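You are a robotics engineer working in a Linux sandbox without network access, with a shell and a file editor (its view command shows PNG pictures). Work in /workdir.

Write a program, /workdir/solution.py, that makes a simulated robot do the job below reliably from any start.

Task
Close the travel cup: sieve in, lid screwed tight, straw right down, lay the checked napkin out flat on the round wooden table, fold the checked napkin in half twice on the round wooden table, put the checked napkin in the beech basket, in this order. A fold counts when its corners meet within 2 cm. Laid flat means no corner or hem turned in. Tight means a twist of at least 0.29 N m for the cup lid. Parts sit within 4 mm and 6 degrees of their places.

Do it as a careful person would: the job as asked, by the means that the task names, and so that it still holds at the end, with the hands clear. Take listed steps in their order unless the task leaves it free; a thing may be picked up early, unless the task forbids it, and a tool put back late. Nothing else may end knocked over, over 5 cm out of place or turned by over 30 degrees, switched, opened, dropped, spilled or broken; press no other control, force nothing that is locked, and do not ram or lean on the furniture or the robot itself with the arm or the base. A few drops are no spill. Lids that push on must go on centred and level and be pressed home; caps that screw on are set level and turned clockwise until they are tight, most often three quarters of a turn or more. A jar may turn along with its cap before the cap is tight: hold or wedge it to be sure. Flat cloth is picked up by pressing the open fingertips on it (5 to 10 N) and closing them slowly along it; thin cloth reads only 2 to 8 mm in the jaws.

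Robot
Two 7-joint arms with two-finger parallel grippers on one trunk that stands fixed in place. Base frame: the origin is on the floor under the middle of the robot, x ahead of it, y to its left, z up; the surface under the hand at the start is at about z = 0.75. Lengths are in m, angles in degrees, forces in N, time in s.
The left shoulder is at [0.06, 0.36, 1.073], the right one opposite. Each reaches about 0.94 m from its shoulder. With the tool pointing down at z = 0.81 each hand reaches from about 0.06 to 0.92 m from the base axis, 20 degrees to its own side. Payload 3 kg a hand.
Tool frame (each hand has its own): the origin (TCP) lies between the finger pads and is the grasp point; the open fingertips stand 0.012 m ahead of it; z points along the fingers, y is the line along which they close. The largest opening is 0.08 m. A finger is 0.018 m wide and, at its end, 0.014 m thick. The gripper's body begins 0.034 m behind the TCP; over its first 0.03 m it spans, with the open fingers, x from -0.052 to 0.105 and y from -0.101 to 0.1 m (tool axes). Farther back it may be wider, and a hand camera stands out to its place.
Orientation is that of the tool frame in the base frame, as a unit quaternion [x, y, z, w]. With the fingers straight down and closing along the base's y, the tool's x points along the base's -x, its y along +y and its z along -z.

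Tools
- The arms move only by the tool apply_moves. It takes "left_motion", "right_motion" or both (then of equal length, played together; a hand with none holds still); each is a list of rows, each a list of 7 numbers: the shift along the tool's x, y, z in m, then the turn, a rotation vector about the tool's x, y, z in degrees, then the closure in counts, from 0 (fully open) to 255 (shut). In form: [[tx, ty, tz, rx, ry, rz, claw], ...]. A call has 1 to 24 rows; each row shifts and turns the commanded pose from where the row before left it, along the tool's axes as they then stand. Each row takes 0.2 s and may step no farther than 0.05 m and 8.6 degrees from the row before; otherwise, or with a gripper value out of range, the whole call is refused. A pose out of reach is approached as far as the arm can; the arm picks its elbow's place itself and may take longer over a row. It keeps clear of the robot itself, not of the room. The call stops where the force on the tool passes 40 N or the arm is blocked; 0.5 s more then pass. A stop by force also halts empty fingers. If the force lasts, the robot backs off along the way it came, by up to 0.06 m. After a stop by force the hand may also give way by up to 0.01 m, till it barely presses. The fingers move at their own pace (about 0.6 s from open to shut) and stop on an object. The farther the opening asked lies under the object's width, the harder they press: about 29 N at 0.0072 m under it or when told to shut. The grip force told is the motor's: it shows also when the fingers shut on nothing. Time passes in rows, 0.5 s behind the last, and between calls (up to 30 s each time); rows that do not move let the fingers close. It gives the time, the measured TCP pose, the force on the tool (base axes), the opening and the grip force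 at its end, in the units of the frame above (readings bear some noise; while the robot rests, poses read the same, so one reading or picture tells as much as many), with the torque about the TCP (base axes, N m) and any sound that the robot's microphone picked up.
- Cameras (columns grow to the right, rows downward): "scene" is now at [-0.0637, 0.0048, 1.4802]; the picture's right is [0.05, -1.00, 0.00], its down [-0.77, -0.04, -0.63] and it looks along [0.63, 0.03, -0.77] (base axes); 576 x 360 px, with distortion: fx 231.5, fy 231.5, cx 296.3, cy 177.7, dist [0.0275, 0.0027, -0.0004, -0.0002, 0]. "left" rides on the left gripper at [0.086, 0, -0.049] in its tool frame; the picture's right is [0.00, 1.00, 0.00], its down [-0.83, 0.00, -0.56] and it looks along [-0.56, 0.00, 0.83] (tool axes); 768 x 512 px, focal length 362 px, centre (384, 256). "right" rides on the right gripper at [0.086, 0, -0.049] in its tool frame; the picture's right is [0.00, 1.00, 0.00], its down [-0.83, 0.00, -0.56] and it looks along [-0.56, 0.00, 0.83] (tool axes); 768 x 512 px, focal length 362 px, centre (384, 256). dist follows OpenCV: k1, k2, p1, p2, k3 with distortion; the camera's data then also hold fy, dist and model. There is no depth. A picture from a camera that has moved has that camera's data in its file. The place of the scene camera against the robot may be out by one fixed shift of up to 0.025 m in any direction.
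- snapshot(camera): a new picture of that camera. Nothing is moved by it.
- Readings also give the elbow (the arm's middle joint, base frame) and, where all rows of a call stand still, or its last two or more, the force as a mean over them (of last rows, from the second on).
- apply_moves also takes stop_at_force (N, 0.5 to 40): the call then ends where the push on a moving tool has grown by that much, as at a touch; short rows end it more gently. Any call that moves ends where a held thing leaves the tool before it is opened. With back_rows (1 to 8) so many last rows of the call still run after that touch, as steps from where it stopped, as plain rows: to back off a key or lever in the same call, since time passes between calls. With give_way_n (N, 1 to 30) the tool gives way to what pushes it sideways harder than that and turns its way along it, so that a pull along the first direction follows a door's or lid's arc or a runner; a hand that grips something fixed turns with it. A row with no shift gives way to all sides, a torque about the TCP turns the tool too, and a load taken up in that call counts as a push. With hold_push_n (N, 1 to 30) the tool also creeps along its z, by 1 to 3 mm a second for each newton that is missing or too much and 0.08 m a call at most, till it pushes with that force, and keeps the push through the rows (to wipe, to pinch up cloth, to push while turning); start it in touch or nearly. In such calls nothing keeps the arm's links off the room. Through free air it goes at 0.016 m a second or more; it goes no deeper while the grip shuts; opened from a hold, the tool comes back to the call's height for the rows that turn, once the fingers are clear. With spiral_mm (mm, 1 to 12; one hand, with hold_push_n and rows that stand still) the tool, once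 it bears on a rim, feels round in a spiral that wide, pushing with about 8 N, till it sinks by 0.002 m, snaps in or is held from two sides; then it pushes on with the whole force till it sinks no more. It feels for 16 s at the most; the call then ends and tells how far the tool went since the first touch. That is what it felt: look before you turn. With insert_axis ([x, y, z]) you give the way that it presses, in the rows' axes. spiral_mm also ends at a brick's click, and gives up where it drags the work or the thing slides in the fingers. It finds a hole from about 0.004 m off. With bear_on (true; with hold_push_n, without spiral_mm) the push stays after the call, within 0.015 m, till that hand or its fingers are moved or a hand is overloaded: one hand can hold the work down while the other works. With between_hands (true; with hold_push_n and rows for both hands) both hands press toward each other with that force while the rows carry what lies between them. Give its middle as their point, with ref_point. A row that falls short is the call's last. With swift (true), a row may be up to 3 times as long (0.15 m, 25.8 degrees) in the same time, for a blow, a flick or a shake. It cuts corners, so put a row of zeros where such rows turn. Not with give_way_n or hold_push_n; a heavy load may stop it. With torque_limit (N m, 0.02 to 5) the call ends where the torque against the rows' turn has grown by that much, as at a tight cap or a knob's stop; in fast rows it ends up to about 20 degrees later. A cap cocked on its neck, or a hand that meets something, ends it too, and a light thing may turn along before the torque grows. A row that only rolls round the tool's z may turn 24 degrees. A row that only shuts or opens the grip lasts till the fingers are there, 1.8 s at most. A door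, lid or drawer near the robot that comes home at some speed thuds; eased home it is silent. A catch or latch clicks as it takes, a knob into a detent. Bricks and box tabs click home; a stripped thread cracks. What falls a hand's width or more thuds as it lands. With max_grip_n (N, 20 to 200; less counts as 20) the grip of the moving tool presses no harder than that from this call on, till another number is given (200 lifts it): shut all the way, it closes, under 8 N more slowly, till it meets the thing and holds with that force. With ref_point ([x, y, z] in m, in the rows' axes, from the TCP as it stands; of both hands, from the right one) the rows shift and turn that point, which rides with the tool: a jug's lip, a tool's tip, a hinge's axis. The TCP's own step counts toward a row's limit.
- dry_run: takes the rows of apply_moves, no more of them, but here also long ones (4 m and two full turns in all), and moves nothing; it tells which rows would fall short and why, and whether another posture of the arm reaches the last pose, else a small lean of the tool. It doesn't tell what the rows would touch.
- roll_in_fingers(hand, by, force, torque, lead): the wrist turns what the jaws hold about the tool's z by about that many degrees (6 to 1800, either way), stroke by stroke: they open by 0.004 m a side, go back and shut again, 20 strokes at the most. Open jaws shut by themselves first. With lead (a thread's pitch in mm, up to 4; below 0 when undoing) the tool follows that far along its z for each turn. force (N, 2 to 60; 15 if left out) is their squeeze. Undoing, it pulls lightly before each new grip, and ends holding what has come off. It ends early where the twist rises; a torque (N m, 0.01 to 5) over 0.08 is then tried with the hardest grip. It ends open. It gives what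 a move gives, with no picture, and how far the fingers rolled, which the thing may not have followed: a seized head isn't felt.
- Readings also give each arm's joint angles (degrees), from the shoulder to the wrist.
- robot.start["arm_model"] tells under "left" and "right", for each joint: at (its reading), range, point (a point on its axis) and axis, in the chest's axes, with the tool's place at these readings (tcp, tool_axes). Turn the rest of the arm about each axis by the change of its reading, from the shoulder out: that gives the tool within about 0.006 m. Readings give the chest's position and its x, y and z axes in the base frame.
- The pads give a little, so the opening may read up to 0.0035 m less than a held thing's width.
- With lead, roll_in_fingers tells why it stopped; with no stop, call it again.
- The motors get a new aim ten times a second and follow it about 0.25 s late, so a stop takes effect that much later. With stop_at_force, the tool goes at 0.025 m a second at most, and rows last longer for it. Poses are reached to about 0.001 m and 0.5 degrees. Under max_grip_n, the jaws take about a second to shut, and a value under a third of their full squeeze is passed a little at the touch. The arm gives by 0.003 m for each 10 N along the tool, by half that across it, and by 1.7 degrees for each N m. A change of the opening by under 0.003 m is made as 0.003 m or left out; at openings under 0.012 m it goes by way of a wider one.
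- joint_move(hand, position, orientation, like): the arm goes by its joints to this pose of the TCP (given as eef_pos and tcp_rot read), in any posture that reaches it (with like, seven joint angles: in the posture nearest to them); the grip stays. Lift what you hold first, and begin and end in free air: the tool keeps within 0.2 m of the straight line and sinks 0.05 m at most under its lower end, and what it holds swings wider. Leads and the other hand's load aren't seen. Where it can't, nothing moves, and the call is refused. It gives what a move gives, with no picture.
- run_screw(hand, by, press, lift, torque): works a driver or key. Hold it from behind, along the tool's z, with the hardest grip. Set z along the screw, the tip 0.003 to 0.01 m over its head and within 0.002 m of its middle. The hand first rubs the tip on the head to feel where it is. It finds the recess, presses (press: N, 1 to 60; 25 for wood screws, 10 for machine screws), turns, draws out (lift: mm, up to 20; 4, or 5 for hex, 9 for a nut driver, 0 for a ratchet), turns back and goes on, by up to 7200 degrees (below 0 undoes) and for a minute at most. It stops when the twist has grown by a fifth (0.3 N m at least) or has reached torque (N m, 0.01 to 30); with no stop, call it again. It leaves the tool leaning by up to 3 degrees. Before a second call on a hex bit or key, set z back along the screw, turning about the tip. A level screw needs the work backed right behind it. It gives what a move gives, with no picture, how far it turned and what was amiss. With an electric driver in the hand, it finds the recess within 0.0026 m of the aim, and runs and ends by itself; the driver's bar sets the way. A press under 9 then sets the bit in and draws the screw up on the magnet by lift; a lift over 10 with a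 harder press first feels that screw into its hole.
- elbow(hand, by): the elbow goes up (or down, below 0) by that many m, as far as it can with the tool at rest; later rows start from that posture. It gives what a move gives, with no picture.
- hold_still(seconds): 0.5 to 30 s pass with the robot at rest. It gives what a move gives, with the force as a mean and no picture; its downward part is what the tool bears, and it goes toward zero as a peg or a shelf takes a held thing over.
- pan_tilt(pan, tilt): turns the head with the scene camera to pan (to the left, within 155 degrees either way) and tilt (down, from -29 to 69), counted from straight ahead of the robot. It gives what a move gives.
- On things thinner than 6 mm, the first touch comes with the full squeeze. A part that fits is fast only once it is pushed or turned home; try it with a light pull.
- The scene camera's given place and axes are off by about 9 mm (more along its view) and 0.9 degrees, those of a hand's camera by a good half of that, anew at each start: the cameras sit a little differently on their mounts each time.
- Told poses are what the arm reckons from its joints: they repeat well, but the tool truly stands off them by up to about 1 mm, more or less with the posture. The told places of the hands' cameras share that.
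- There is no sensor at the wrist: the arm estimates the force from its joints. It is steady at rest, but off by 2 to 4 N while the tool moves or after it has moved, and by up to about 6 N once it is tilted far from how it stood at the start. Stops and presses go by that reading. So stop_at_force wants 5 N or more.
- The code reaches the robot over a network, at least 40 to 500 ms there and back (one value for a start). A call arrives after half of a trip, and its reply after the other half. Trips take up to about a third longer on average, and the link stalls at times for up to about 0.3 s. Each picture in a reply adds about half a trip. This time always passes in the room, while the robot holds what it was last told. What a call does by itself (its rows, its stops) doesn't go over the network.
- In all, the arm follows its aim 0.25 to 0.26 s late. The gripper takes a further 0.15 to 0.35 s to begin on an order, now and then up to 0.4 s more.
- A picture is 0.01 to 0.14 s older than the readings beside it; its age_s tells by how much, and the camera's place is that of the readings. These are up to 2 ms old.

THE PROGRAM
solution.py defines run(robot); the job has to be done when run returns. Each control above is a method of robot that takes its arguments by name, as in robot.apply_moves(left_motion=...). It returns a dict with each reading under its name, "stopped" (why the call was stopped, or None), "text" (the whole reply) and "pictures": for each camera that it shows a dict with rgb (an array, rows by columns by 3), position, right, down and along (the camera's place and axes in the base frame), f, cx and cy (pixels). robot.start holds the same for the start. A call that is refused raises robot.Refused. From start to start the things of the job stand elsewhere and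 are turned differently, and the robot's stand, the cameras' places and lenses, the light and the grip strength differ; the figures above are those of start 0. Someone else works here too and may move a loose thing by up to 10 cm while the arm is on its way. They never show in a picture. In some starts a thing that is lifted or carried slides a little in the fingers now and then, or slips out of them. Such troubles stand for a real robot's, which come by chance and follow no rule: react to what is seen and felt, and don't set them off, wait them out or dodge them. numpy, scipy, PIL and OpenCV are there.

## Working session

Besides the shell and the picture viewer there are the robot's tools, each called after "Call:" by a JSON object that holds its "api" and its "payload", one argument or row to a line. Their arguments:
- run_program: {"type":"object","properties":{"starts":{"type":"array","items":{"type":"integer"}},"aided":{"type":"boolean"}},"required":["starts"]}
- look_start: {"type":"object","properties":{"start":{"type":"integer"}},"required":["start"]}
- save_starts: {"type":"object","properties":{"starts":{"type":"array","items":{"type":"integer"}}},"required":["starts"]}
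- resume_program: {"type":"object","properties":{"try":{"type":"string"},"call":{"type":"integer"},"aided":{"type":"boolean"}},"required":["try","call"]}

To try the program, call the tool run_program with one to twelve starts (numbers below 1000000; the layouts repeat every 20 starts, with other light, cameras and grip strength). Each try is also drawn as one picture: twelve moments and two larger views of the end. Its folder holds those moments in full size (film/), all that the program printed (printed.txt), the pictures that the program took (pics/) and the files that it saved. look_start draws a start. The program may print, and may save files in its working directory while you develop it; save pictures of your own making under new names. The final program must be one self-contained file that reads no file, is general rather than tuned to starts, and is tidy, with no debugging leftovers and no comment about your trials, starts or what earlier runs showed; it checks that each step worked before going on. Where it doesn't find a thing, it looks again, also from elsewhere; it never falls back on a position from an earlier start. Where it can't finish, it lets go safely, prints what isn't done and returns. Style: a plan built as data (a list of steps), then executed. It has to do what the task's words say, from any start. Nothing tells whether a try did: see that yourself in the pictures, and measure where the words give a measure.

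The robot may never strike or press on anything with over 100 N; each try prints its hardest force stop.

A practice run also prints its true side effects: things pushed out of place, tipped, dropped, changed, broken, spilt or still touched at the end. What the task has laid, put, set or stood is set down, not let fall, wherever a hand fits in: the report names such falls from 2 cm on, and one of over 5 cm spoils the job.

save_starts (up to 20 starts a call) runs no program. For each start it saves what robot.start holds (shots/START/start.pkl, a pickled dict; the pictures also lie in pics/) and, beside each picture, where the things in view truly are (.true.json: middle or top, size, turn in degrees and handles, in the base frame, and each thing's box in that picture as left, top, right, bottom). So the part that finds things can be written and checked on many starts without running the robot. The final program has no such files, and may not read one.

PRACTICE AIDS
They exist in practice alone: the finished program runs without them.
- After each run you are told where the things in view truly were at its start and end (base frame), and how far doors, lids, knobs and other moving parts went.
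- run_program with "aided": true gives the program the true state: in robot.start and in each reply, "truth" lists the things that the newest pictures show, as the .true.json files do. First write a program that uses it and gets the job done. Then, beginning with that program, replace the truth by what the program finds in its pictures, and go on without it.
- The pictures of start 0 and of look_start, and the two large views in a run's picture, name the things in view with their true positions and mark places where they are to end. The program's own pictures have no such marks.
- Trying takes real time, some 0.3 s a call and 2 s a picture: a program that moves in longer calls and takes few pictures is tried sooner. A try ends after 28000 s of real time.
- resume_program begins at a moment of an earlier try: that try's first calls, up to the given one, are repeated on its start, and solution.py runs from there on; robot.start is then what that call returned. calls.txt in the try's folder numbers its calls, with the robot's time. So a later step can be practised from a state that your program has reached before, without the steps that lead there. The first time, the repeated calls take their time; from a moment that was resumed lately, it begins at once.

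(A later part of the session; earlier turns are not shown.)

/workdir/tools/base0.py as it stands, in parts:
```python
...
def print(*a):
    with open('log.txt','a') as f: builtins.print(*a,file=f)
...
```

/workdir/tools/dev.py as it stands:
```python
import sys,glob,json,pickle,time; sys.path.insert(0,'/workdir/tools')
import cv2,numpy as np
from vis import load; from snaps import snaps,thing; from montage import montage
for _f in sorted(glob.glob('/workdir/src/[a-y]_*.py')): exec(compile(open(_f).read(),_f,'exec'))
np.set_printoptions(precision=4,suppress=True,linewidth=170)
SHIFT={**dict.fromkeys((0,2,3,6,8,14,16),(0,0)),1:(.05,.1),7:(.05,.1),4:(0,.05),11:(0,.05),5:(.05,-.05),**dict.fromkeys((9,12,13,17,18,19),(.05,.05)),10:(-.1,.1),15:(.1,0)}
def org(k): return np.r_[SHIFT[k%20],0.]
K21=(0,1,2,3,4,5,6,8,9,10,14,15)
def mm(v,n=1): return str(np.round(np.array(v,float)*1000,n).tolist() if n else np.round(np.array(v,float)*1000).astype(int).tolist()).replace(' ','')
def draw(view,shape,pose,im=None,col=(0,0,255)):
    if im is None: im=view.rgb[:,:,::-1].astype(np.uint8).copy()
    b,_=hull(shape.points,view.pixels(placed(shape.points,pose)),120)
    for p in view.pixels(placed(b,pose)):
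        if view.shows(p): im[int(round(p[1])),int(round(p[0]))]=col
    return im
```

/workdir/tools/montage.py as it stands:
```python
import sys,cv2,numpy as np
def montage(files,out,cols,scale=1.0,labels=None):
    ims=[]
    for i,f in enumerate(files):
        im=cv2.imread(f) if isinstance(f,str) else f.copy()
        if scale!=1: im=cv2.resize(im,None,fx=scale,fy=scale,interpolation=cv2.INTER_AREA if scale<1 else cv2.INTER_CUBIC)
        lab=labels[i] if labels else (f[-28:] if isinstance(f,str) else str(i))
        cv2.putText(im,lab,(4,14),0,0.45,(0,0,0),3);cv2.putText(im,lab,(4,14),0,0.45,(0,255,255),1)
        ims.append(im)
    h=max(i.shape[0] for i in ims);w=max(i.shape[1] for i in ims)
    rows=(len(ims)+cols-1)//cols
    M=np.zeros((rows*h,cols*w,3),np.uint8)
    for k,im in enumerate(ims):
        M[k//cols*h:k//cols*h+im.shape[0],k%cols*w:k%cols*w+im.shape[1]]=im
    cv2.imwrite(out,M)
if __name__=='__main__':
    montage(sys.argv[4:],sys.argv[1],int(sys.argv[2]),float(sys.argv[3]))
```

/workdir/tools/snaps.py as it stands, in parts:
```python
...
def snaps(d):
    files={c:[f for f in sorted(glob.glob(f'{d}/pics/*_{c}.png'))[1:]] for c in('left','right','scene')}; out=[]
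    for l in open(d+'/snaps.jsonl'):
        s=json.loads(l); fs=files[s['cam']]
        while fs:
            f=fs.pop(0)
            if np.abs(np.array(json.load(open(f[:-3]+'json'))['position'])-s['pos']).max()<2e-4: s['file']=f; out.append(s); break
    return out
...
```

```bash
cd /workdir; cat src/y_plan.py src/z_practice.py src/e_arms.py
```

```text
# ---------------------------------------------------------------- the plan

# After a failure the hands let go and the plan goes on at the step named in `back_to`, or at the same one.
Step = namedtuple("Step", "name do check let_go tries back_to", defaults=(None,))


def make_plan(scene, cup, napkin):
    flat = "lay the napkin out flat"

    def evening(name, hems, back_to=None):
        return Step(name, partial(napkin.even_out, hems), partial(napkin.is_even, hems), napkin.let_go, 2, back_to)

    return [
        Step("find the things", scene.survey, scene.is_known, lambda: None, 3),
        Step("put the sieve in", partial(cup.seat, "sieve"), partial(cup.is_seated, "sieve"), cup.let_go, 6),
        Step("set the lid on", partial(cup.seat, "lid"), partial(cup.is_seated, "lid"), cup.let_go, 6),
        Step("screw the lid tight", cup.screw_lid, cup.is_lid_tight, cup.let_go, 5),
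        Step("put the straw right down", cup.insert_straw, cup.is_straw_down, cup.let_go, 6),
        Step(flat, napkin.flatten, napkin.is_flat, napkin.let_go, 6),
        Step("fold the napkin once", napkin.fold_once, napkin.is_folded_once, napkin.let_go, 3, flat),
        evening("even out the napkin's first fold", napkin.strip_hems, flat),
        Step("fold the napkin twice", napkin.fold_twice, napkin.is_folded_twice, napkin.let_go, 3, flat),
        evening("even out the napkin's second fold", napkin.packet_hems, flat),
        Step("put the napkin in the basket", napkin.stow, napkin.is_stowed, napkin.let_go, 3),
        evening("even out the napkin in the basket", napkin.packet_hems),
    ]


def execute(plan, troubles):
    """Work through the plan; returns the names of the steps that are not done."""
    names, failures, index = [step.name for step in plan], Counter(), 0
    while index < len(plan):
        step = plan[index]
        try:
            step.do()
            if not step.check():
                raise Failed("it does not look right")
            index += 1
        except troubles as trouble:
            print(f"Could not {step.name}: {trouble}")
            with suppress(*troubles):
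                step.let_go()
            failures[step.name] += 1
            if failures[step.name] == step.tries:
                break
            index = names.index(step.back_to or step.name)
    return names[index:]


def run(robot):
    arms = Arms(robot)
    scene = Scene(arms)
    undone = execute(make_plan(scene, CupWork(arms, scene), NapkinWork(arms, scene)), (Failed, robot.Refused))
    print("Not done: " + "; ".join(undone) if undone else "The job is done.")

# ================= practice only =================
import json, pickle, sys, traceback, builtins, time, os
IDS={0.5548: 0, 0.4359: 1, 0.5278: 2, 0.5493: 3, 0.6294: 4, 0.6533: 5, 0.5137: 6, 0.5022: 7, 0.591: 8, 0.509: 9, 0.5123: 10, 0.4705: 11, 0.6115: 12, 0.5555: 13, 0.5399: 14, 0.5135: 15, 0.5473: 16, 0.5563: 17, 0.5921: 18, 0.606: 19}
SHIFT={**dict.fromkeys((0,2,3,6,8,14,16),(0,0)),1:(.05,.1),7:(.05,.1),4:(0,.05),11:(0,.05),5:(.05,-.05),**dict.fromkeys((9,12,13,17,18,19),(.05,.05)),10:(-.1,.1),15:(.1,0)}
def log(*a):
    with open('log.txt','a') as f: builtins.print(*a,file=f)
def say(*a): log('SAY',*a)
def mm(v): return str(np.round(np.array(v,float)*1000).astype(int).tolist()).replace(' ','')
def spread(T): return int(round(1000*max(np.linalg.norm(a-c) for a in T for c in T)))
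class Spy:
    def __init__(s,robot,sid,calls=0):
        s.r=robot; s.start=robot.start; s.Refused=robot.Refused; s.n=calls; s.O=np.r_[SHIFT[sid],0]; s.things={}; s.last=robot.start; s.T=None; s.cup=True
    def where(s):
        return '<'.join([f.name for f in traceback.extract_stack()[::-1] if f.name not in('where','call','snapshot','feel','move','go','each','view','view_from','<dictcomp>','carry','do','check','execute','<listcomp>','<lambda>','run','practise','<module>')][:3])
    def snapshot(s,camera):
        r=s.r.snapshot(camera=camera); s.n+=1; w=s.where()
        for x in r.get('truth',[]): s.things[x['name'].split()[-1]]=x
        x=next((x for x in r.get('truth',[]) if x['name']=='checked napkin'),None)
        if x: s.T=np.array(x['own_corners'])-s.O
        cupwork=[f"{k}{mm(np.array(y['centre'])-s.O)}"+(f"t{y['tilt']}" if y['tilt'] else '') for y in r.get('truth',[]) if (k:=y['name'].split()[-1]) in('cup','sieve','lid','straw')] if s.cup else []
        log(f'#{s.n} PIC {camera} {w}',*(cupwork if s.cup else (mm(s.T),x['lies_open'],x['top_z']) if x else ()))
        with open('snaps.jsonl','a') as f: f.write(json.dumps(dict(cam=camera,tag=w,call=s.n,truth=r.get('truth',[]),t=s.last['time'],pos=list(map(float,r['pictures'][camera]['position'])),**{k:s.last[k] for k in s.last if k.endswith(('eef_pos','tcp_rot','width'))}),default=lambda a:np.array(a).tolist())+'\n')
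        return r
    def __getattr__(s,name):
        def call(**k):
            L=s.last=getattr(s.r,name)(**k); s.n+=1
            out=[f"{h[0]}{mm(L[h+'_eef_pos']-s.O)} F{np.round(L[h+'_force']).astype(int).tolist()} T{L[h+'_ft_torque'][2]} w{L[h+'_width']} g{L[h+'_grasp_force']:.0f} q{np.round(L[h+'_joint angles']).astype(int).tolist()}".replace(', ',',') for h in HANDS if h+'_motion' in k or k.get('hand')==h]
            extra=[l[:200] for l in L['text'].split('\n') if not l.startswith(('left_','right_','left joints','right joints','time','chest','head','truth','stop'))]
            log(f"#{s.n} t{L['time']:.0f} {s.where()}",*out,(L['stopped'] or '').split('; the commanded')[0][:160],*extra)
            return L
        return call
def report(spy,name):
    T=spy.T; x=spy.things.get('napkin')
    if T is None: return
    if 'flat' in name: say('FLAT',x['lies_open'],mm(T.mean(0)[:2]))
    if 'once' in name or 'first' in name: say('F1',mm([(T[3]-T[0])[:2],(T[2]-T[1])[:2]]))
    if 'twice' in name or 'second' in name or 'basket' in name: say('IN' if 'basket' in name else 'F2',spread(T),mm(T-T[3])[1:-9],x['top_z'],mm(T[3][:2]))
def practise(robot,tweak=None,resume=None,lenient=True,skip=()):
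    """tweak(plan,spy,arms,scene,cup,napkin,sid) -> plan; resume: state file"""
    global print
    st=pickle.load(open(resume,'rb')) if resume else None
    sid=st['sid'] if st else IDS.get(robot.start['left_eef_pos'][0],0)
    spy=Spy(robot,sid,st['n'] if st else 0); arms=Arms(spy); scene=Scene(arms); napkin=NapkinWork(arms,scene); cup=CupWork(arms,scene); print=say
    if st:
        arms.aim=st['aim']; scene.__dict__.update(st['scene']); napkin.__dict__.update(st['napkin']); cup.__dict__.update(st['cup'])
    plan=[s for s in make_plan(scene,cup,napkin) if not any(k in s.name for k in skip)]
    if tweak: plan=tweak(plan,spy,arms,scene,cup,napkin,sid)
    keep=lambda o:{k:v for k,v in o.__dict__.items() if k not in('arms','scene','seen') and not k.isupper()}
    def wrapped(step):
        cloth='napkin' in step.name; key=next((k for k in('sieve','tight','lid','straw','flat','once','twice','first','second','even','basket') if k in step.name),step.name.split()[0])
        def do():
            pickle.dump(dict(sid=sid,n=spy.n,aim=arms.aim,scene=keep(scene),napkin=keep(napkin),cup=keep(cup)),open(f"state_{key}_{spy.n}.pkl",'wb')); log('STEP',step.name,spy.n); spy.cup=not cloth
            try: step.do()
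            except Failed: log(traceback.format_exc(-4)); raise
        def check():
            ok=step.check(); report(spy,step.name)
            if key=='tight': say('twist',round(cup.twist,2))
            if not ok and cloth and lenient: say('CHECK SAYS NO')
            return ok or (cloth and lenient)
        return step._replace(do=do,check=check,tries=(1 if cloth else 3) if lenient else step.tries)
    hems=Napkin.hems
    def spied(self,*a):
        h=hems(self,*a); log('HEMS',mm([x.short for x in h]),round(float(self.top_corner(*a)[1]),2)); return h
    Napkin.hems=spied
    say(sid)
    for part in ([[s for s in plan if ('napkin' in s.name)==c] for c in(False,True)] if lenient else [plan]):
        try: say('undone',len(execute([wrapped(s) for s in part],(Failed,robot.Refused))),'t',round(spy.last['time'])); cup.park_left()
        except Exception as e: log(traceback.format_exc()); say('CRASH',repr(e)[:100])

# ---------------------------------------------------------------- the arms
#
# A waypoint is a dict. "to" and "z" give the grasp point and "by" shifts it; "azimuth" is the direction in which
# the hand's camera stands out and "turn" changes it; "lean" is the level vector, in degrees, toward which the
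# fingers lean from straight down; "jaws" is the opening; "rows" is the least number of rows to take.

SHOULDER = {"left": np.array([0.06, 0.36, 1.073]), "right": np.array([0.06, -0.36, 1.073])}
MID_AZIMUTH = {"left": 100.0, "right": 240.0}
CAMERA_PLACE, CAMERA_TILT = np.array([0.086, 0.0, -0.049]), 34.2
OPEN, LEVEL = 0.08, np.zeros(3)
LEANS = sorted(range(-35, 66), key=abs)
PARK = {"left": dict(to=(0.42, 0.30, 1.08), azimuth=110, lean=LEVEL, jaws=OPEN),
        "right": dict(to=(0.50, -0.55, 1.08), azimuth=200, lean=LEVEL, jaws=OPEN)}
# Joint angles of the right arm, with its elbow up as usual and with its elbow out of the left arm's way.
ELBOW_UP, ELBOW_OUT = [0, 0, 0, 135, 0, 55, -90], [-85, 40, 55, 145, -80, 40, -41]


def tool_axes(azimuth, lean):
    upright = np.stack([unit(azimuth), unit(azimuth - 90), -UP], 1)
    return cv2.Rodrigues(np.radians([lean[1], -lean[0], 0.0]))[0] @ upright


def hand_boxes(jaws):
    """The hand as boxes in the tool's axes, each with its least and greatest x, y and z; the last four are fingers."""
    y = jaws / 2
    return np.array([[-.031, .031, -.102, .102, -.11, -.034], [-.053, 0, -.019, .019, -.085, -.043],
                     [.068, .106, -.016, .016, -.075, -.034], [0, .08, -.008, .008, -.10, -.05],
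                     [-.046, .046, -.02, .02, -.3, -.1], [-.036, .036, -.036, .036, -.3, -.1],
                     [-.02, .02, -.046, .046, -.3, -.1],
                     [-.01, .01, y, y + .015, -.01, .012], [-.012, .012, y, y + .026, -.034, -.008],
                     [-.01, .01, -y - .015, -y, -.01, .012], [-.012, .012, -y - .026, -y, -.034, -.008]])


def clearance(points, pose):
    """How near the hand at a full waypoint comes to any of the points, up to 3 cm; below zero inside it."""
    local = (points - pose["to"]) @ tool_axes(pose["azimuth"], pose["lean"])
    local = local[((local > (-0.085, -0.135, -0.33)) & (local < (0.14, 0.135, 0.045))).all(1), None]
    boxes = hand_boxes(pose.get("jaws", OPEN))
    return box_distance(np.maximum(boxes[:, 0::2] - local, local - boxes[:, 1::2])).min(initial=0.03)


def spare_reach(hand, pose):
    """How far the wrist at a full waypoint stays from the far and the near end of the arm's reach."""
    fingers = tool_axes(pose["azimuth"], pose["lean"])[:, 2]
    wrist = pose["to"] - 0.207 * fingers - SHOULDER[hand]
    along = wrist @ fingers
    stretch = np.hypot(along, np.sqrt(max(wrist @ wrist - along ** 2, 0)) - 0.088)
    return min(0.719 - stretch, stretch - 0.215)


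def reaching(hand, place, azimuth, toward=None, spare=0.008, lean=LEVEL):
    """The waypoint at a place with the least further lean, along `toward`, that leaves the arm reach to spare."""
    toward = normed(at(place - SHOULDER[hand])) if toward is None else toward
    best = (-np.inf, None)
    for angle in LEANS:
        pose = dict(to=place, azimuth=azimuth, lean=lean + angle * toward)
        best = max(best, (spare_reach(hand, pose), pose), key=lambda pair: pair[0])
        if best[0] >= spare:
            break
    return best[1]


def within_reach(hand, pose):
    """The waypoint, shifted level toward or away from the shoulder if the arm would not get there."""
    outward = normed(at(pose["to"] - SHOULDER[hand]))
    poses = [dict(pose, to=pose["to"] + 0.01 * shift * outward) for shift in sorted(range(-30, 20), key=abs)]
    return next((shifted for shifted in poses if spare_reach(hand, shifted) > 0.02), pose)


def looking_at(target, distance, azimuth, lean=0.0, above=12.0):
    """The waypoint from which the hand's camera sees the target that many degrees above its picture's middle."""
    angle = np.radians(CAMERA_TILT - above)
    sight = CAMERA_PLACE + distance * np.array([-np.sin(angle), 0, np.cos(angle)])
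    lean = lean * unit(azimuth)
    return dict(to=target - tool_axes(azimuth, lean) @ sight, azimuth=azimuth, lean=lean)


class Arms:
    """Leads the hands through waypoints and keeps track of what they were last told."""

    def __init__(self, robot):
        self.robot, self.state = robot, robot.start
        self.aim = {hand: self.measured(hand) for hand in HANDS}

    def place(self, hand):
        return np.array(self.state[hand + "_eef_pos"])

    def axes(self, hand):
        return Rotation.from_quat(self.state[hand + "_tcp_rot"]).as_matrix()

    def width(self, hand):
        return self.state[hand + "_width"]

    def measured(self, hand):
        """The hand's state as a vector: place, azimuth, lean and opening."""
        camera, _, fingers = self.axes(hand).T
        lean = normed(fingers[:2]) * np.degrees(np.arctan2(length(fingers[:2]), -fingers[2]))
        azimuth = heading(Rotation.from_rotvec([-lean[1], lean[0], 0], degrees=True).apply(camera))
        return np.r_[self.place(hand), wrap(azimuth, MID_AZIMUTH[hand]), lean, self.width(hand)]

    def bodies(self, hand):
        """The corners of the hand's boxes, where they now are."""
        corners = [list(itertools.product(*box.reshape(3, 2))) for box in hand_boxes(self.width(hand))]
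        return self.place(hand) + np.array(corners) @ self.axes(hand).T

    @staticmethod
    def waypoint(aim):
        return dict(to=aim[:3], azimuth=aim[3], lean=at(aim[4:6]), jaws=aim[6])

    @staticmethod
    def advanced(hand, before, way):
        """The aim at a waypoint; the hand leans further where the arm would not get there otherwise."""
        aim = before.copy()
        to = way.get("to", ())
        aim[:len(to)] = to
        aim[2] = way.get("z", aim[2])
        aim[:3] += way.get("by", 0)
        aim[3] = wrap(way.get("azimuth", aim[3]), MID_AZIMUTH[hand]) + way.get("turn", 0)
        aim[4:6] = way.get("lean", aim[4:6])[:2]
        aim[6] = way.get("jaws", aim[6])
        if length((aim - before)[:3]) > 0.005:
            aim[4:6] = reaching(hand, aim[:3], aim[3], spare=0.001, lean=at(aim[4:6]))["lean"][:2]
        return aim

    def paths(self, ways, step=0.04, turn=8):
        """The aims, row by row, that take the hands through their waypoints together."""
        paths = {hand: [self.aim[hand]] for hand in ways}
        for stage in itertools.zip_longest(*ways.values(), fillvalue={}):
            goals = [self.advanced(hand, paths[hand][-1], way) for hand, way in zip(ways, stage)]
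            changes = np.array([goal - paths[hand][-1] for hand, goal in zip(ways, goals)])
            rows = max(max(way.get("rows", 1) for way in stage), length(changes[:, :3]).max() / step,
                       (np.abs(changes[:, 3]) + length(changes[:, 4:6])).max() / turn)
            for hand, goal in zip(ways, goals):
                paths[hand] += list(np.linspace(paths[hand][-1], goal, int(np.ceil(rows - 1e-6)) + 1)[1:])
        return paths

    @staticmethod
    def row(before, after):
        axes = tool_axes(before[3], before[4:6])
        turn = Rotation.from_matrix(axes.T @ tool_axes(after[3], after[4:6])).as_rotvec(degrees=True)
        return np.r_[axes.T @ (after - before)[:3], turn].tolist() + [round(255 * (1 - np.clip(after[6] / OPEN, 0, 1)))]

    def aim_after(self, hand, path, push):
        """What the hand is told once a call along this path has ended."""
        now, stop, aim = self.measured(hand), self.state["stopped"], path[-1].copy()
        if stop:
            row = re.search(r"row (\d+)", stop)
            last = min(int(row.group(1)), len(path) - 1) if row else len(path) - 1
            aim, step = path[last].copy(), path[last] - path[last - 1]
            if "row's line" in stop and step[:3].any():
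                aim[:6] += step[:6] * ((now - aim)[:3] @ step[:3]) / (step[:3] @ step[:3])
            else:
                aim[:6] = now[:6]
        elif push:
            fingers = tool_axes(aim[3], aim[4:6])[:, 2]
            aim[:3] += fingers * ((now - aim)[:3] @ fingers + 0.0003 * push)
        elif length(self.state[hand + "_force"]) < 8:
            for part, tolerance in ((slice(0, 3), 0.0016), (slice(3, 6), 1.0)):
                if np.abs(now - aim)[part].max() > tolerance:
                    aim[part] = now[part]
        return aim

    def feel(self, ways, step=0.04, turn=8, **options):
        """Move the hands, each through its list of waypoints; returns why they were stopped, or None."""
        paths = self.paths(ways, step, turn)
        for first in range(0, max(map(len, paths.values())) - 1, 24):
            parts = {hand: path[first:first + 25] for hand, path in paths.items()}
            motions = {hand + "_motion": list(map(self.row, part, part[1:])) for hand, part in parts.items()}
            self.state = self.robot.apply_moves(**motions, **options)
            for hand, part in parts.items():
                self.aim[hand] = self.aim_after(hand, part, options.get("hold_push_n"))
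            if self.state["stopped"]:
                return self.state["stopped"]
        return None

    def move(self, ways, step=0.04, turn=8, **options):
        """As `feel`, for moves that have to arrive."""
        goals = {hand: path[-1] for hand, path in self.paths(ways, step, turn).items()}
        stop = self.feel(ways, step, turn, **options)
        if stop:
            raise Failed("a move was stopped: " + stop.split(";")[0])
        for hand, goal in goals.items():
            if length((self.place(hand) - goal[:3])[:2 if "hold_push_n" in options else 3]) > 0.012:
                raise Failed(f"the {hand} hand fell short of its place")

    def swing(self, hand, like):
        """Bring an arm into the posture nearest to these joint angles, with its hand where it is."""
        aim = self.aim[hand]
        orientation = Rotation.from_matrix(tool_axes(aim[3], aim[4:6])).as_quat()
        self.state = self.robot.joint_move(hand=hand, position=aim[:3].tolist(), orientation=orientation.tolist(),
                                           like=like)
        aim[:6] = self.measured(hand)[:6]

    def go(self, hand, *way, **options):
        self.move({hand: way}, **options)

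    def each(self, hands, *way, **options):
        """Move several hands through the same waypoints."""
        self.move({hand: way for hand in hands}, **options)
```

```bash
cd /workdir; cat src/d_napkin.py; cat tmp/x35.py; cat tools/says.sh tools/pics.py
```

```text
# ---------------------------------------------------------------- the napkin

NAPKIN = 0.33
CHECK = NAPKIN / 10
STRIPE = 0.0112

Corner = namedtuple("Corner", "tip inward white_hems doubt")
# A place on the outline, the way out there, and how far the top layer ends short of it.
Hem = namedtuple("Hem", "place outward short")


def band(inside, white_hem):
    """Whether the checks are green this far inside a hem of that kind."""
    return inside % CHECK > STRIPE if white_hem else inside % CHECK < CHECK - STRIPE


class Napkin:
    """The napkin as one view shows it: its outline at height z, counter-clockwise in 1 mm steps."""

    def __init__(self, view, near, others=(), z=TABLE + 0.001, colour=pale):
        self.view, self.z = view, z
        ground = grid(at(near, z), 0.35, 0.001)
        pixels = view.pixels(ground)
        free = view.shows(pixels, others).astype(np.uint8)
        checks = cv2.morphologyEx(free & (view.read(green, pixels) > 0.035), cv2.MORPH_OPEN, np.ones((3, 3)))
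        if checks.sum() < 1500:
            raise Failed("the napkin is not in view")
        away, tone = cv2.distanceTransform(1 - checks, cv2.DIST_L2, 5), view.read(colour, pixels)
        wood = np.median(tone[(free > 0) & (away > 18) & (away < 40)])
        cloth = ndimage.binary_fill_holes((free > 0) & (away < 17) & (tone > wood + 0.035))
        labels, count = ndimage.label(cv2.morphologyEx(cloth.astype(np.uint8), cv2.MORPH_OPEN, np.ones((2, 2))))
        cloth = labels == 1 + np.argmax(ndimage.sum(checks, labels, range(1, count + 1)))
        rim = max(cv2.findContours(cloth.astype(np.uint8), cv2.RETR_EXTERNAL, cv2.CHAIN_APPROX_NONE)[0], key=len)
        rim = ndimage.gaussian_filter1d(ground[rim[:, 0, 1], rim[:, 0, 0]], 1.0, axis=0, mode="wrap")
        run = np.r_[0, np.cumsum(length(np.diff(rim, axis=0)))]
        self.outline = np.stack([np.interp(np.arange(0, run[-1], 0.001), run, column) for column in rim.T], 1)
        self.normals = np.cross(normed(np.roll(self.outline, -6, 0) - np.roll(self.outline, 6, 0)), UP)
        self.area, self.middle = cloth.sum() * 1e-6, ground[cloth].mean(0)
        self.whole = view.shows(view.pixels(self.middle + 1.03 * (self.outline - self.middle))).all()
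        self.green_level = 0.45 * np.median(view.read(green, pixels)[cloth & (checks > 0)])
        labels, count = ndimage.label(ndimage.binary_erosion(cloth & self.is_green(ground), iterations=2))
        sizes = np.bincount(labels.ravel())[1:]
        self.checks = int(np.sum((sizes > 130) & (sizes < 650)))

    def is_green(self, points):
        return self.view.read(green, self.view.pixels(points)) > self.green_level

    def corners(self):
        """The napkin's own corners that lie open: square, sharp, and with the checks running along their hems."""
        outline, found = self.outline, []
        ahead, behind = np.roll(outline, -15, 0) - outline, np.roll(outline, 15, 0) - outline
        angles = (heading(behind.T) - heading(ahead.T)) % 360
        for i in np.nonzero((angles == ndimage.minimum_filter1d(angles, 31, mode="wrap")) & (angles < 130))[0]:
            hems = [outline[(i + way * np.arange(4, 26)) % len(outline)] for way in (1, -1)]
            ways = [np.linalg.svd(hem - hem.mean(0))[2][0] for hem in hems]
            ways = [way * np.sign(way @ (hem.mean(0) - outline[i])) for way, hem in zip(ways, hems)]
            back = np.linalg.lstsq(np.stack([ways[0], -ways[1]], 1), hems[1].mean(0) - hems[0].mean(0), rcond=None)[0]
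            tip = hems[0].mean(0) + back[0] * ways[0]
            s, t = np.meshgrid(*[np.arange(0.003, 0.029, 0.001)] * 2)
            seen = self.is_green(tip + s[..., None] * ways[0] + t[..., None] * ways[1])
            wrong, white = min((np.mean(seen != (band(s, a) & band(t, b))), a + b) for a in (0, 1) for b in (0, 1))
            doubt = wrong + abs(ways[0] @ ways[1] - 0.08) / 2 + 30 * length(outline - tip).min()
            found.append(Corner(tip, heading(ways[0] + ways[1]), white, doubt))
        return sorted(found, key=lambda corner: corner.doubt)

    def has_white_hem(self, outward):
        """Whether the hem that faces this way is the white one, rather than the hem opposite."""
        shares = [self.is_green(self.outline[self.normals @ way > 0.9] - 0.005 * way).mean() for way in (outward, -outward)]
        return shares[0] < shares[1]

    def seam(self, point, along, across, from_white, middle=0.0):
        """How far along from a point, near `middle`, the pattern starts anew as at a white hem or as at a green one."""
        s, t = np.meshgrid(np.arange(middle - CHECK, middle + CHECK, 0.0005), np.arange(0.003, 0.034, 0.001))
        white = ~self.is_green(point + s[..., None] * along + t[..., None] * across)
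        stripe = np.angle(np.sum(white * np.exp(2j * np.pi * s / CHECK))) / (2 * np.pi) * CHECK
        return wrap(stripe + (-0.5 if from_white else 0.5) * STRIPE, middle, CHECK)

    def top_corner(self, tip, inward, white_hems):
        """The corner of the top layer near a corner of the outline, and how well the checks there bear it out.

        `inward` holds the azimuths that lead in from the layer's two hems, `white_hems` the kinds of these.
        """
        s, t = np.meshgrid(np.arange(-0.008, 0.125, 0.001), np.arange(-0.011, 0.09, 0.001), indexing="ij")
        u, v = s[:70, :70] - s.min(), t[:70, :70] - t.min()
        fade = np.exp(-np.hypot(u, v) / 0.04)
        checks = np.float32(((band(u, white_hems[0]) & band(v, white_hems[1])) - 0.5) * fade / fade.sum())
        best = (-np.inf, None, 0.0)
        for skews in itertools.product((-6, 0, 6), repeat=2):
            points = tip + s[..., None] * unit(inward[0] + skews[0]) + t[..., None] * unit(inward[1] + skews[1])
            agree = 0.5 + 2 * cv2.matchTemplate(np.float32(self.is_green(points) - 0.5), checks, cv2.TM_CCORR)
            worth = agree - 3.5 * s[:len(agree), :1]
            cell = np.unravel_index(worth.argmax(), worth.shape)
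            best = max(best, (worth[cell], points[cell], agree[cell]), key=lambda found: found[0])
        return best[1:]

    def hems(self, tip, inward, white_hems):
        """How the layers meet at the two hems next to a corner of the outline."""
        top, support = self.top_corner(tip, inward, white_hems)
        if support < 0.7:
            raise Failed("the top layer's corner is not to be seen")
        ways = [unit(azimuth) for azimuth in inward]
        places = [self.edge(top + 0.02 * way + 0.016 * other, -way) for way, other in (ways, ways[::-1])]
        return [Hem(place, -way, (top - place) @ way) for place, way in zip(places, ways)]

    def edge(self, point, outward, band=0.008):
        """The outline's farthest place from `point` in a direction."""
        offsets = self.outline - point
        near = (np.abs(offsets @ np.cross(UP, outward)) < band) & (offsets @ outward > 0)
        if not near.any():
            raise Failed("the napkin does not lie where it should")
        return at(point + np.percentile(offsets[near] @ outward, 75) * outward, self.z)

    def tip(self, near, outward, within=0.04):
        """The outline's outermost point near a place, or None where it cannot be seen."""
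        points = self.outline[length((self.outline - near)[:, :2]) < within]
        if not len(points):
            return None
        tip = points[(points @ outward).argmax()]
        clear = self.view.shows(self.view.pixels(tip + circles((0.004, 0.0), count=8))).all()
        return tip if clear and length((tip - near)[:2]) < within - 0.003 else None

    def quad(self, azimuth):
        """Where the four sides meet: far left, far right, near right and near left, looking along the azimuth."""
        box = cv2.minAreaRect((self.outline[:, :2] * 1000).astype(np.float32))
        forward, lines = wrap(box[2], azimuth, 90), []
        for side in range(4):
            outward, along = unit(forward + 90 - 90 * side), unit(forward - 90 * side)
            out, run = self.outline @ outward, self.outline @ along
            keep = (self.normals @ outward > 0.85) & (out > out.max() - 0.04)
            if keep.sum() < 40:
                raise Failed("the napkin has no straight sides")
            slope, offset = np.polyfit(run[keep], out[keep], 1)
            lines.append(np.r_[(outward - slope * along)[:2], offset])
        pairs = np.array([[lines[side], lines[(side + 1) % 4]] for side in range(4)])
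        return np.array([at(np.linalg.solve(pair[:, :2], pair[:, 2]), self.z) for pair in pairs])

# end push, tilt; draw push; transfer (0 = scoop, else overhang)
V={0:(14,1.5,7,0),2:(14,.5,5,.032),3:(20,1.5,10,0),6:(14,1.5,7,.04),8:(20,.5,7,0),14:(14,1.5,10,0),
   1:(14,.5,7,.032),4:(20,1.5,5,0),5:(14,1.5,7,0),9:(20,.5,10,.026),10:(14,1.5,7,.032),15:(14,1.5,7,0)}
def tweak(plan,spy,arms,scene,cup,n,sid):
    n.END_PUSH,n.END_TILT,n.DRAW_PUSH,OH=V[sid]
    def stow():
        n.find_basket(); quad=n.packet(); table=scene.place('table'); square=square_outline(HALF+.008,HALF+.008); far=length(quad[1]-quad.mean(0))
        def lay(c): return table+(TABLE_RADIUS+OH)*unit(c[0]),c[0]-180+c[1]
        def cost(c):
            tip,e=lay(c); return -min(scene.free(placed(square,np.r_[tip+far*unit(e),0,0,e-135]),.07).min(),.008)-.02*length(at(tip-SHOULDER['right']))+5e-5*abs(c[1])
        c=best_choice(cost,[(190,220),(-15,15)]); tip,e=lay(c); log('EDGE',np.round(c),mm(tip-spy.O),round(e))
        n.glide(square,(quad.mean(0),n.fold_azimuth),(tip+far*unit(e),e-135),225,.07)
        scene.view_from('right',within_reach('right',looking_at(tip+.03*unit(e),.3,e+90,24,10)))
        E=unit(e); th=50; f=np.sin(np.radians(th))*E-np.cos(np.radians(th))*UP; u=np.cos(np.radians(th))*E+np.sin(np.radians(th))*UP
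        edge=tip+OH/np.cos(np.radians(c[1]))*E
        def low(out,h,w=OPEN,**k): return dict(to=edge-out*E+h*UP-.012*f+w/2*u,azimuth=e+90,lean=th*E,jaws=w,**k)
        scene.travel('right',dict(to=edge+.18*UP+.05*E,azimuth=e+90,lean=LEVEL,jaws=OPEN))
        arms.go('right',low(.04,.07),low(.045,-.045),dict(rows=1)); scene.view('right')
        arms.feel({'right':[low(.007,-.045)]},stop_at_force=6); scene.view('right')
        arms.go('right',low(.008,-.03),low(.010,-.012),low(.012,.002),dict(rows=1),step=.008); scene.view('right')
        arms.go('right',low(.012,.002,.013,rows=10),low(.012,.002,0),dict(rows=2),max_grip_n=200); scene.view('right')
        arms.go('right',dict(by=.04*UP+.005*E),step=.015); n.check_grip(['right'])
        n.lay_in_basket(e,1,OH-.01,.03)
    if OH: plan=[s._replace(do=stow) if s.name.startswith('put the napkin') else s for s in plan]
    return plan
def run(robot): practise(robot,tweak,skip=SKIP)
SKIP=('sieve','lid','straw')
#!/bin/bash
for d in /workdir/runs/$1_start*; do echo "== ${d##*start}: $(grep -h '^SAY\|^HEMS' $d/log.txt | sed 's/^SAY //; s/^HEMS \(\[[^]]*\]\).*/h\1/' | tail -n +2 | tr '\n' ' ' | cut -c1-${2:-900})"; done
import sys,subprocess; sys.path.insert(0,'/workdir/tools')
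from snaps import snaps
# pics.py RUN cols scale start:call,call ...
run,cols,scale=sys.argv[1:4]; fs=[]
for a in sys.argv[4:]:
    k,c=a.split(':'); S=snaps(f'/workdir/runs/{run}_start{k}')
    for x in c.split(','):
        if x.isdigit(): fs+=[s['file'] for s in S if s['call']==int(x)]
        else:
            t,_,i=x.partition('@'); m=[s['file'] for s in S if t in s['tag']]
            fs+=m if not i else [m[int(i)]] if -len(m)<=int(i)<len(m) else []
subprocess.run(['python3','/workdir/tools/montage.py','/workdir/tmp/m.png',cols,scale]+fs)
```

```bash
cd /workdir; tools/says.sh 035; for k in 9 10; do echo ==== $k; grep -n -A14 "STEP fold the napkin twice" runs/035_start$k/log.txt | cut -c1-200 | tail -3;  grep -n -B12 -A6 "not in the jaws" runs/035_start$k/log.txt | cut -c1-330 | head -30; done
```

```text
== 0: undone 0 t 54 FLAT 0.97 [555,-369] F1 [[-24,-4],[-3,-9]] h[0,1] h[0,8] h[1,1] h[0,8] F1 [[-24,-4],[-3,-9]] F2 21 [3,-17,0],[-6,-4,7],[-9,-1,7] 0.772 [603,-425] h[11,16] h[11,12] h[12,12] h[13,12] h[12,12] F2 18 [1,-15,0],[-7,-2,6],[-10,-2,7] 0.771 [621,-442] IN 11 [3,2,0],[-1,1,6],[-6,3,7] 0.779 [733,-740] h[12,7] h[9,8] h[8,9] IN 10 [5,-2,0],[-1,-1,5],[-3,1,6] 0.78 [737,-739] undone 0 t 385 
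== 1: undone 0 t 56 FLAT 0.99 [561,-372] F1 [[-73,-8],[3,8]] h[0,1] h[-4,1] h[0,1] h[-4,5] F1 [[-73,-8],[3,8]] F2 206 [13,-68,0],[-20,-74,6],[-153,54,13] 0.784 [657,-376] CHECK SAYS NO h[30,9] h[16,10] h[13,9] h[12,11] h[10,11] F2 196 [26,-62,0],[18,-72,1],[-148,27,10] 0.783 [680,-367] Could not put the napkin in the basket: the right hand fell short of its place undone 2 t 396 
== 10: undone 0 t 54 FLAT 0.96 [558,-369] F1 [[-8,-6],[-5,-9]] h[1,1] h[0,9] h[0,2] h[0,10] F1 [[-8,-6],[-5,-9]] Could not fold the napkin twice: the cloth is not in the jaws undone 4 t 239 
== 14: undone 0 t 67 FLAT 0.96 [556,-369] Could not fold the napkin once: a move was stopped: stopped in row 1 (right hand): the force on the tool passed its limit at 40 N (the readings are from after the stop) undone 6 t 176 
== 15: undone 0 t 60 FLAT 0.98 [543,-368] F1 [[-3,-6],[-3,-9]] h[1,1] h[0,10] h[1,1] h[3,10] F1 [[-3,-6],[-3,-9]] F2 67 [6,-1,0],[-18,5,15],[-60,-8,12] 0.773 [564,-361] h[12,11] Could not even out the napkin's second fold: the top layer's corner is not to be seen undone 3 t 336 
== 2: undone 0 t 54 FLAT 0.98 [552,-369] F1 [[-7,-3],[-1,-8]] h[0,2] h[3,10] h[0,2] h[3,10] F1 [[-7,-3],[-1,-8]] F2 32 [3,-5,0],[-19,3,12],[-23,6,15] 0.767 [622,-415] h[24,10] h[17,12] h[14,12] h[13,11] h[13,11] F2 19 [1,-4,0],[-15,0,9],[-14,3,10] 0.766 [671,-408] IN 26 [-1,0,1],[12,20,7],[15,19,7] 0.773 [551,-754] CHECK SAYS NO h[17,13] h[17,14] h[16,13] h[16,13] h[17,14] IN 26 [-1,0,1],[12,20,7],[15,19,7] 0.773 [551,-754] CHECK SAYS NO undone 0 t 406 
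== 3: undone 0 t 62 FLAT 0.97 [546,-368] F1 [[-8,-5],[-7,-4]] h[0,-2] h[0,6] h[0,-2] h[0,6] F1 [[-8,-5],[-7,-4]] F2 30 [5,-6,0],[-6,10,23],[-17,1,17] 0.776 [604,-407] CHECK SAYS NO h[43,9] h[6,11] h[9,10] h[9,13] h[12,10] F2 56 [5,-1,0],[-39,-3,33],[-42,-4,31] 0.784 [648,-418] IN 61 [5,1,0],[-44,-9,19],[-50,2,26] 0.782 [721,-729] CHECK SAYS NO h[9,9] h[9,9] IN 61 [5,1,0],[-44,-9,19],[-50,2,26] 0.782 [721,-729] undone 0 t 427 
== 4: undone 0 t 66 FLAT 0.96 [557,-369] F1 [[-7,-5],[-3,-7]] h[1,1] h[1,8] h[1,0] h[1,8] F1 [[-7,-5],[-3,-7]] F2 17 [4,-5,0],[-8,-2,2],[-10,5,3] 0.77 [655,-445] h[17,8] h[16,8] h[14,9] h[14,8] h[14,8] F2 16 [4,-4,0],[-8,-2,2],[-11,2,3] 0.77 [702,-437] IN 31 [26,-16,0],[12,-15,5],[10,-11,7] 0.776 [720,-728] h[17,2] h[17,3] h[17,2] h[17,2] h[17,3] IN 31 [26,-16,0],[12,-15,5],[10,-11,7] 0.776 [720,-728] CHECK SAYS NO undone 0 t 458 
== 5: undone 0 t 54 FLAT 0.97 [549,-367] F1 [[-3,-6],[-3,-10]] h[1,2] h[3,10] h[1,1] h[3,10] h[1,2] h[3,10] h[1,2] h[3,10] h[1,1] h[3,10] F1 [[-3,-6],[-3,-10]] F2 26 [2,-3,0],[-22,3,9],[-17,9,9] 0.773 [558,-364] CHECK SAYS NO h[18,6] h[20,6] h[17,4] h[16,3] h[18,3] F2 19 [2,-3,0],[-16,-4,5],[-15,-3,6] 0.773 [613,-360] CHECK SAYS NO IN 25 [22,-12,1],[3,-22,1],[7,-24,2] 0.788 [707,-716] h[12,0] h[14,4] h[6,4] h[6,4] IN 27 [21,-13,1],[7,-21,1],[15,-23,1] 0.788 [714,-718] undone 0 t 432 
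== 6: undone 0 t 57 FLAT 0.98 [544,-370] F1 [[-4,-14],[-2,0]] h[1,1] h[2,-3] h[1,1] h[2,-3] F1 [[-4,-14],[-2,0]] F2 50 [13,-2,0],[-27,23,18],[-9,5,28] 0.779 [598,-411] h[13,8] h[12,8] h[12,8] h[12,8] h[13,7] F2 48 [12,1,0],[-28,28,4],[-3,2,11] 0.768 [632,-408] IN 49 [2,-6,0],[37,28,2],[10,6,5] 0.768 [552,-747] h[12,10] h[12,11] h[12,11] h[12,11] h[12,11] IN 49 [2,-6,0],[37,28,2],[10,6,5] 0.768 [552,-747] undone 0 t 420 
== 8: undone 0 t 64 FLAT 0.98 [553,-369] F1 [[-5,-8],[-3,-9]] h[0,0] h[1,9] h[1,1] h[2,9] F1 [[-5,-8],[-3,-9]] F2 19 [8,-4,0],[3,-6,2],[-3,2,14] 0.765 [597,-419] h[7,6] h[7,6] F2 19 [8,-4,0],[3,-6,2],[-3,2,14] 0.765 [597,-419] IN 33 [16,-13,1],[20,-26,1],[15,-23,12] 0.77 [714,-722] h[5,2] h[5,2] IN 33 [16,-13,1],[20,-26,1],[15,-23,12] 0.77 [714,-722] undone 0 t 371 
== 9: undone 0 t 63 FLAT 0.99 [554,-368] F1 [[-7,-5],[-5,-8]] h[1,1] h[0,8] h[0,0] h[0,8] F1 [[-7,-5],[-5,-8]] Could not fold the napkin twice: the cloth is not in the jaws undone 4 t 256 
==== 9
113-#99 t234 travel<set_elbow<fold_twice r[419,-510,999] F[0,0,-1] T0.02 w0.0799 g0 q[-60,-23,46,147,21,51,-120] 
114-#100 t238 swing<set_elbow<fold_twice r[420,-510,1000] F[0,-1,0] T-0.08 w0.0799 g0 q[-110,70,108,142,-64,85,-57] 
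115-#101 t240 travel<land<take_up r[387,-419,836] F[-1,-1,0] T0.15 w0.0799 g0 q[-99,70,83,153,-86,69,-40] 
120-#106 t253 take_up<scoop<fold_twice l[420,-278,772] F[-1,-3,0] T0.04 w0.0115 g37 q[38,56,22,82,-25,46,-21] r[424,-418,776] F[2,-1,0] T-0.05 w0.003 g29 q[-88,71,72,144,-93,64,-38] 
121-Traceback (most recent call last):
122-  File "solution.py", line 1570, in fold_twice
123-    self.scoop(hems, forward, self.END_SPAN, self.END_PUSH, self.END_TILT, TOUCH + 0.001)
124-    ~~~~~~~~~~^^^^^^^^^^^^^^^^^^^^^^^^^^^^^^^^^^^^^^^^^^^^^^^^^^^^^^^^^^^^^^^^^^^^^^^^^^^
125-  File "solution.py", line 1309, in scoop
126-    self.take_up(spots, closing, push)
127-    ~~~~~~~~~~~~^^^^^^^^^^^^^^^^^^^^^^
128-  File "solution.py", line 1291, in take_up
129-    self.check_grip(spots)
130-    ~~~~~~~~~~~~~~~^^^^^^^
131-  File "solution.py", line 1295, in check_grip
132:    raise Failed("the cloth is not in the jaws")
133:<run_path>.Failed: the cloth is not in the jaws
134-
135:SAY Could not fold the napkin twice: the cloth is not in the jaws
136-#107 t256 let_go<_run_code<_run_module_as_main l[420,-278,879] F[-2,0,-1] T-0.04 w0.0496 g0 q[35,45,25,85,-22,55,-22] r[424,-418,880] F[1,-2,-2] T-0.14 w0.0496 g0 q[-96,68,90,147,-78,72,-43] 
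137-SAY undone 4 t 256
==== 10
118-#104 t223 travel<land<take_up r[479,-434,835] F[-1,0,1] T-0.02 w0.0801 g0 q[-106,14,98,168,-47,18,-54] 
119-#105 t226 travel<land<take_up l[476,-294,835] F[-2,0,-2] T0.07 w0.0801 g0 q[48,35,13,107,-14,39,-20] 
120-#106 t228 land<take_up<scoop l[476,-294,767] F[-3,0,2] T-0.05 w0.0801 g0 q[49,43,11,105,-16,33,-18] r[479,-434,767] F[0,0,2] T0.07 w0.0801 g0 q[-37,19,24,159,-76,8,-29] 
124-#110 t236 take_up<scoop<fold_twice l[506,-294,775] F[0,-2,-1] T-0.11 w0.0135 g33 q[46,44,13,101,-15,36,-22] r[512,-432,779] F[-2,1,0] T0.04 w0.0036 g33 q[-44,19,35,158,-57,12,-46] 
125-Traceback (most recent call last):
126-  File "solution.py", line 1570, in fold_twice
127-    self.scoop(hems, forward, self.END_SPAN, self.END_PUSH, self.END_TILT, TOUCH + 0.001)
128-    ~~~~~~~~~~^^^^^^^^^^^^^^^^^^^^^^^^^^^^^^^^^^^^^^^^^^^^^^^^^^^^^^^^^^^^^^^^^^^^^^^^^^^
129-  File "solution.py", line 1309, in scoop
130-    self.take_up(spots, closing, push)
131-    ~~~~~~~~~~~~^^^^^^^^^^^^^^^^^^^^^^
132-  File "solution.py", line 1291, in take_up
133-    self.check_grip(spots)
134-    ~~~~~~~~~~~~~~~^^^^^^^
135-  File "solution.py", line 1295, in check_grip
136:    raise Failed("the cloth is not in the jaws")
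137:<run_path>.Failed: the cloth is not in the jaws
138-
139:SAY Could not fold the napkin twice: the cloth is not in the jaws
140-#111 t239 let_go<_run_code<_run_module_as_main l[506,-294,878] F[0,-1,-1] T-0.13 w0.0495 g0 q[44,33,16,104,-12,46,-24] r[512,-432,882] F[0,0,0] T0.03 w0.0501 g0 q[-120,19,117,163,-35,31,-63] 
141-SAY undone 4 t 239
```

```bash
cd /workdir; cat tmp/an32.py; cat tools/snaps.py; python3 tools/pics.py 035 3 0.8 3:is_folded_twice@0 6:is_folded_twice@0 15:is_folded_twice@0 2:is_folded_twice@0 5:is_folded_twice@0 8:is_folded_twice@0; python3 - <<'E'
import json
S=[json.loads(l) for l in open('/workdir/runs/035_start3/snaps.jsonl')]
print([ (s['call'],s['tag']) for s in S][-24:])
print([x for x in S[-1]['truth'] if 'napkin' in x['name']])
E
```

```text
import sys; sys.path.insert(0,"/workdir/tools")
from dev import *
def views_of(S,cam,tag,mount=np.zeros(6)):
    out=[]
    for s in S:
        if s['cam']==cam and s['tag'].startswith(tag): out.append(mk(s,mount))
    return out
def mk(s,mount):
    cam=s['cam']; R=Rotation.from_quat(s[cam+'_tcp_rot']).as_matrix()
    corners=[list(itertools.product(*b.reshape(3,2))) for b in hand_boxes(s[cam+'_width'])]
    return View(load(s['file']),mount,(np.array(s[cam+'_eef_pos'])+np.array(corners)@R.T)[-4:])
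def state(run,k,key,which=0):
    fs=sorted(glob.glob(f'/workdir/runs/{run}_start{k}/state_{key}_*.pkl'),key=lambda f:int(f.split('_')[-1][:-4])); return pickle.load(open(fs[which],'rb'))
def tri(views):
    seen_in,track,pixels=feature_tracks(views)
    o=np.array([v.position for v in views])[seen_in]; r=np.array([views[i].rays(p) for i,p in zip(seen_in,pixels)])
    P=nearest_points(o,r,track); n=np.bincount(track)
    err=np.array([length(views[i].pixels(P[t])-p) for i,t,p in zip(seen_in,track,pixels)])
    worst=np.zeros(len(P)); np.maximum.at(worst,track,err)
    return P[worst<1.5],n[worst<1.5]
if __name__=='__main__':
  for k in K21:
    S=snaps(f'/workdir/runs/032_start{k}'); st=state('032',k,'sieve')['scene']; O=org(k)
    line=f'{k:2d}'
    for cam in('right','left'):
        m=st['mounts'][cam]; V=views_of(S,cam,'calib',m); P,n=tri(V)
        z=P[:,2]; t=np.abs(z-.75)<.012
        line+=f' | {cam[0]} {mm(m[:3])} {np.round(np.degrees(m[3:]),2)} n{len(P)} table{t.sum()} z{1000*(np.median(z[t])-.75):.1f}'
    print(line,'cup',mm(st['poses']['cup'][:2]-O[:2]-[.611,-.141]),'sv',mm(st['poses']['sieve'][:2]-O[:2]-[.708,-.143]))
import json,glob,sys,numpy as np
sys.path.insert(0,'/workdir/tools'); from vis import load
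def snaps(d):
    files={c:[f for f in sorted(glob.glob(f'{d}/pics/*_{c}.png'))[1:]] for c in('left','right','scene')}; out=[]
    for l in open(d+'/snaps.jsonl'):
        s=json.loads(l); fs=files[s['cam']]
        while fs:
            f=fs.pop(0)
            if np.abs(np.array(json.load(open(f[:-3]+'json'))['position'])-s['pos']).max()<2e-4: s['file']=f; out.append(s); break
    return out
def thing(s,name): return next((x for x in s['truth'] if x['name']==name),None)
if __name__=='__main__':
    run,starts,tags=sys.argv[1],sys.argv[2].split(','),sys.argv[3].split(',')
    for k in starts:
        S=snaps(f'/workdir/runs/{run}_start{k}')
        for t in tags:
            t,_,c=t.partition(':'); m=[s['file'] for s in S if s['tag']==t and (not c or s['cam'][0]==c[0])]
            if m: print(m[-1] if len(c)<2 else m[int(c[1:])])
[(85, 'look<is_folded_once<_run_code'), (87, 'look<strip_hems<even_out'), (89, 'look<strip_hems<is_even'), (98, 'look<fold_twice<_run_code'), (100, 'look<fold_twice<_run_code'), (111, 'fold_twice<_run_code<_run_module_as_main'), (112, 'fold_twice<_run_code<_run_module_as_main'), (125, 'look<packet<is_folded_twice'), (127, 'look<packet<is_folded_twice'), (129, 'look<packet<packet_hems'), (131, 'look<packet<packet_hems'), (138, 'look<packet<packet_hems'), (145, 'look<packet<packet_hems'), (147, 'look<packet<packet_hems'), (154, 'look<packet<packet_hems'), (156, 'look<packet<packet_hems'), (163, 'look<packet<packet_hems'), (165, 'look<packet<packet_hems'), (167, 'find_basket<stow<_run_code'), (169, 'look<packet<stow'), (171, 'look<packet<stow'), (187, 'look<packet<is_folded_twice'), (189, 'look<packet<packet_hems'), (191, 'look<packet<packet_hems')]
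[{'name': 'checked napkin', 'centre': [0.643, -0.661, 0.759], 'corners': [[0.726, -0.728, 0.756], [0.725, -0.569, 0.756], [0.561, -0.58, 0.756], [0.565, -0.744, 0.762]], 'top_z': 0.782, 'own_corners': [[0.726, -0.728, 0.756], [0.677, -0.738, 0.775], [0.671, -0.727, 0.782], [0.721, -0.729, 0.756]], 'lies_open': 0.26}]
```

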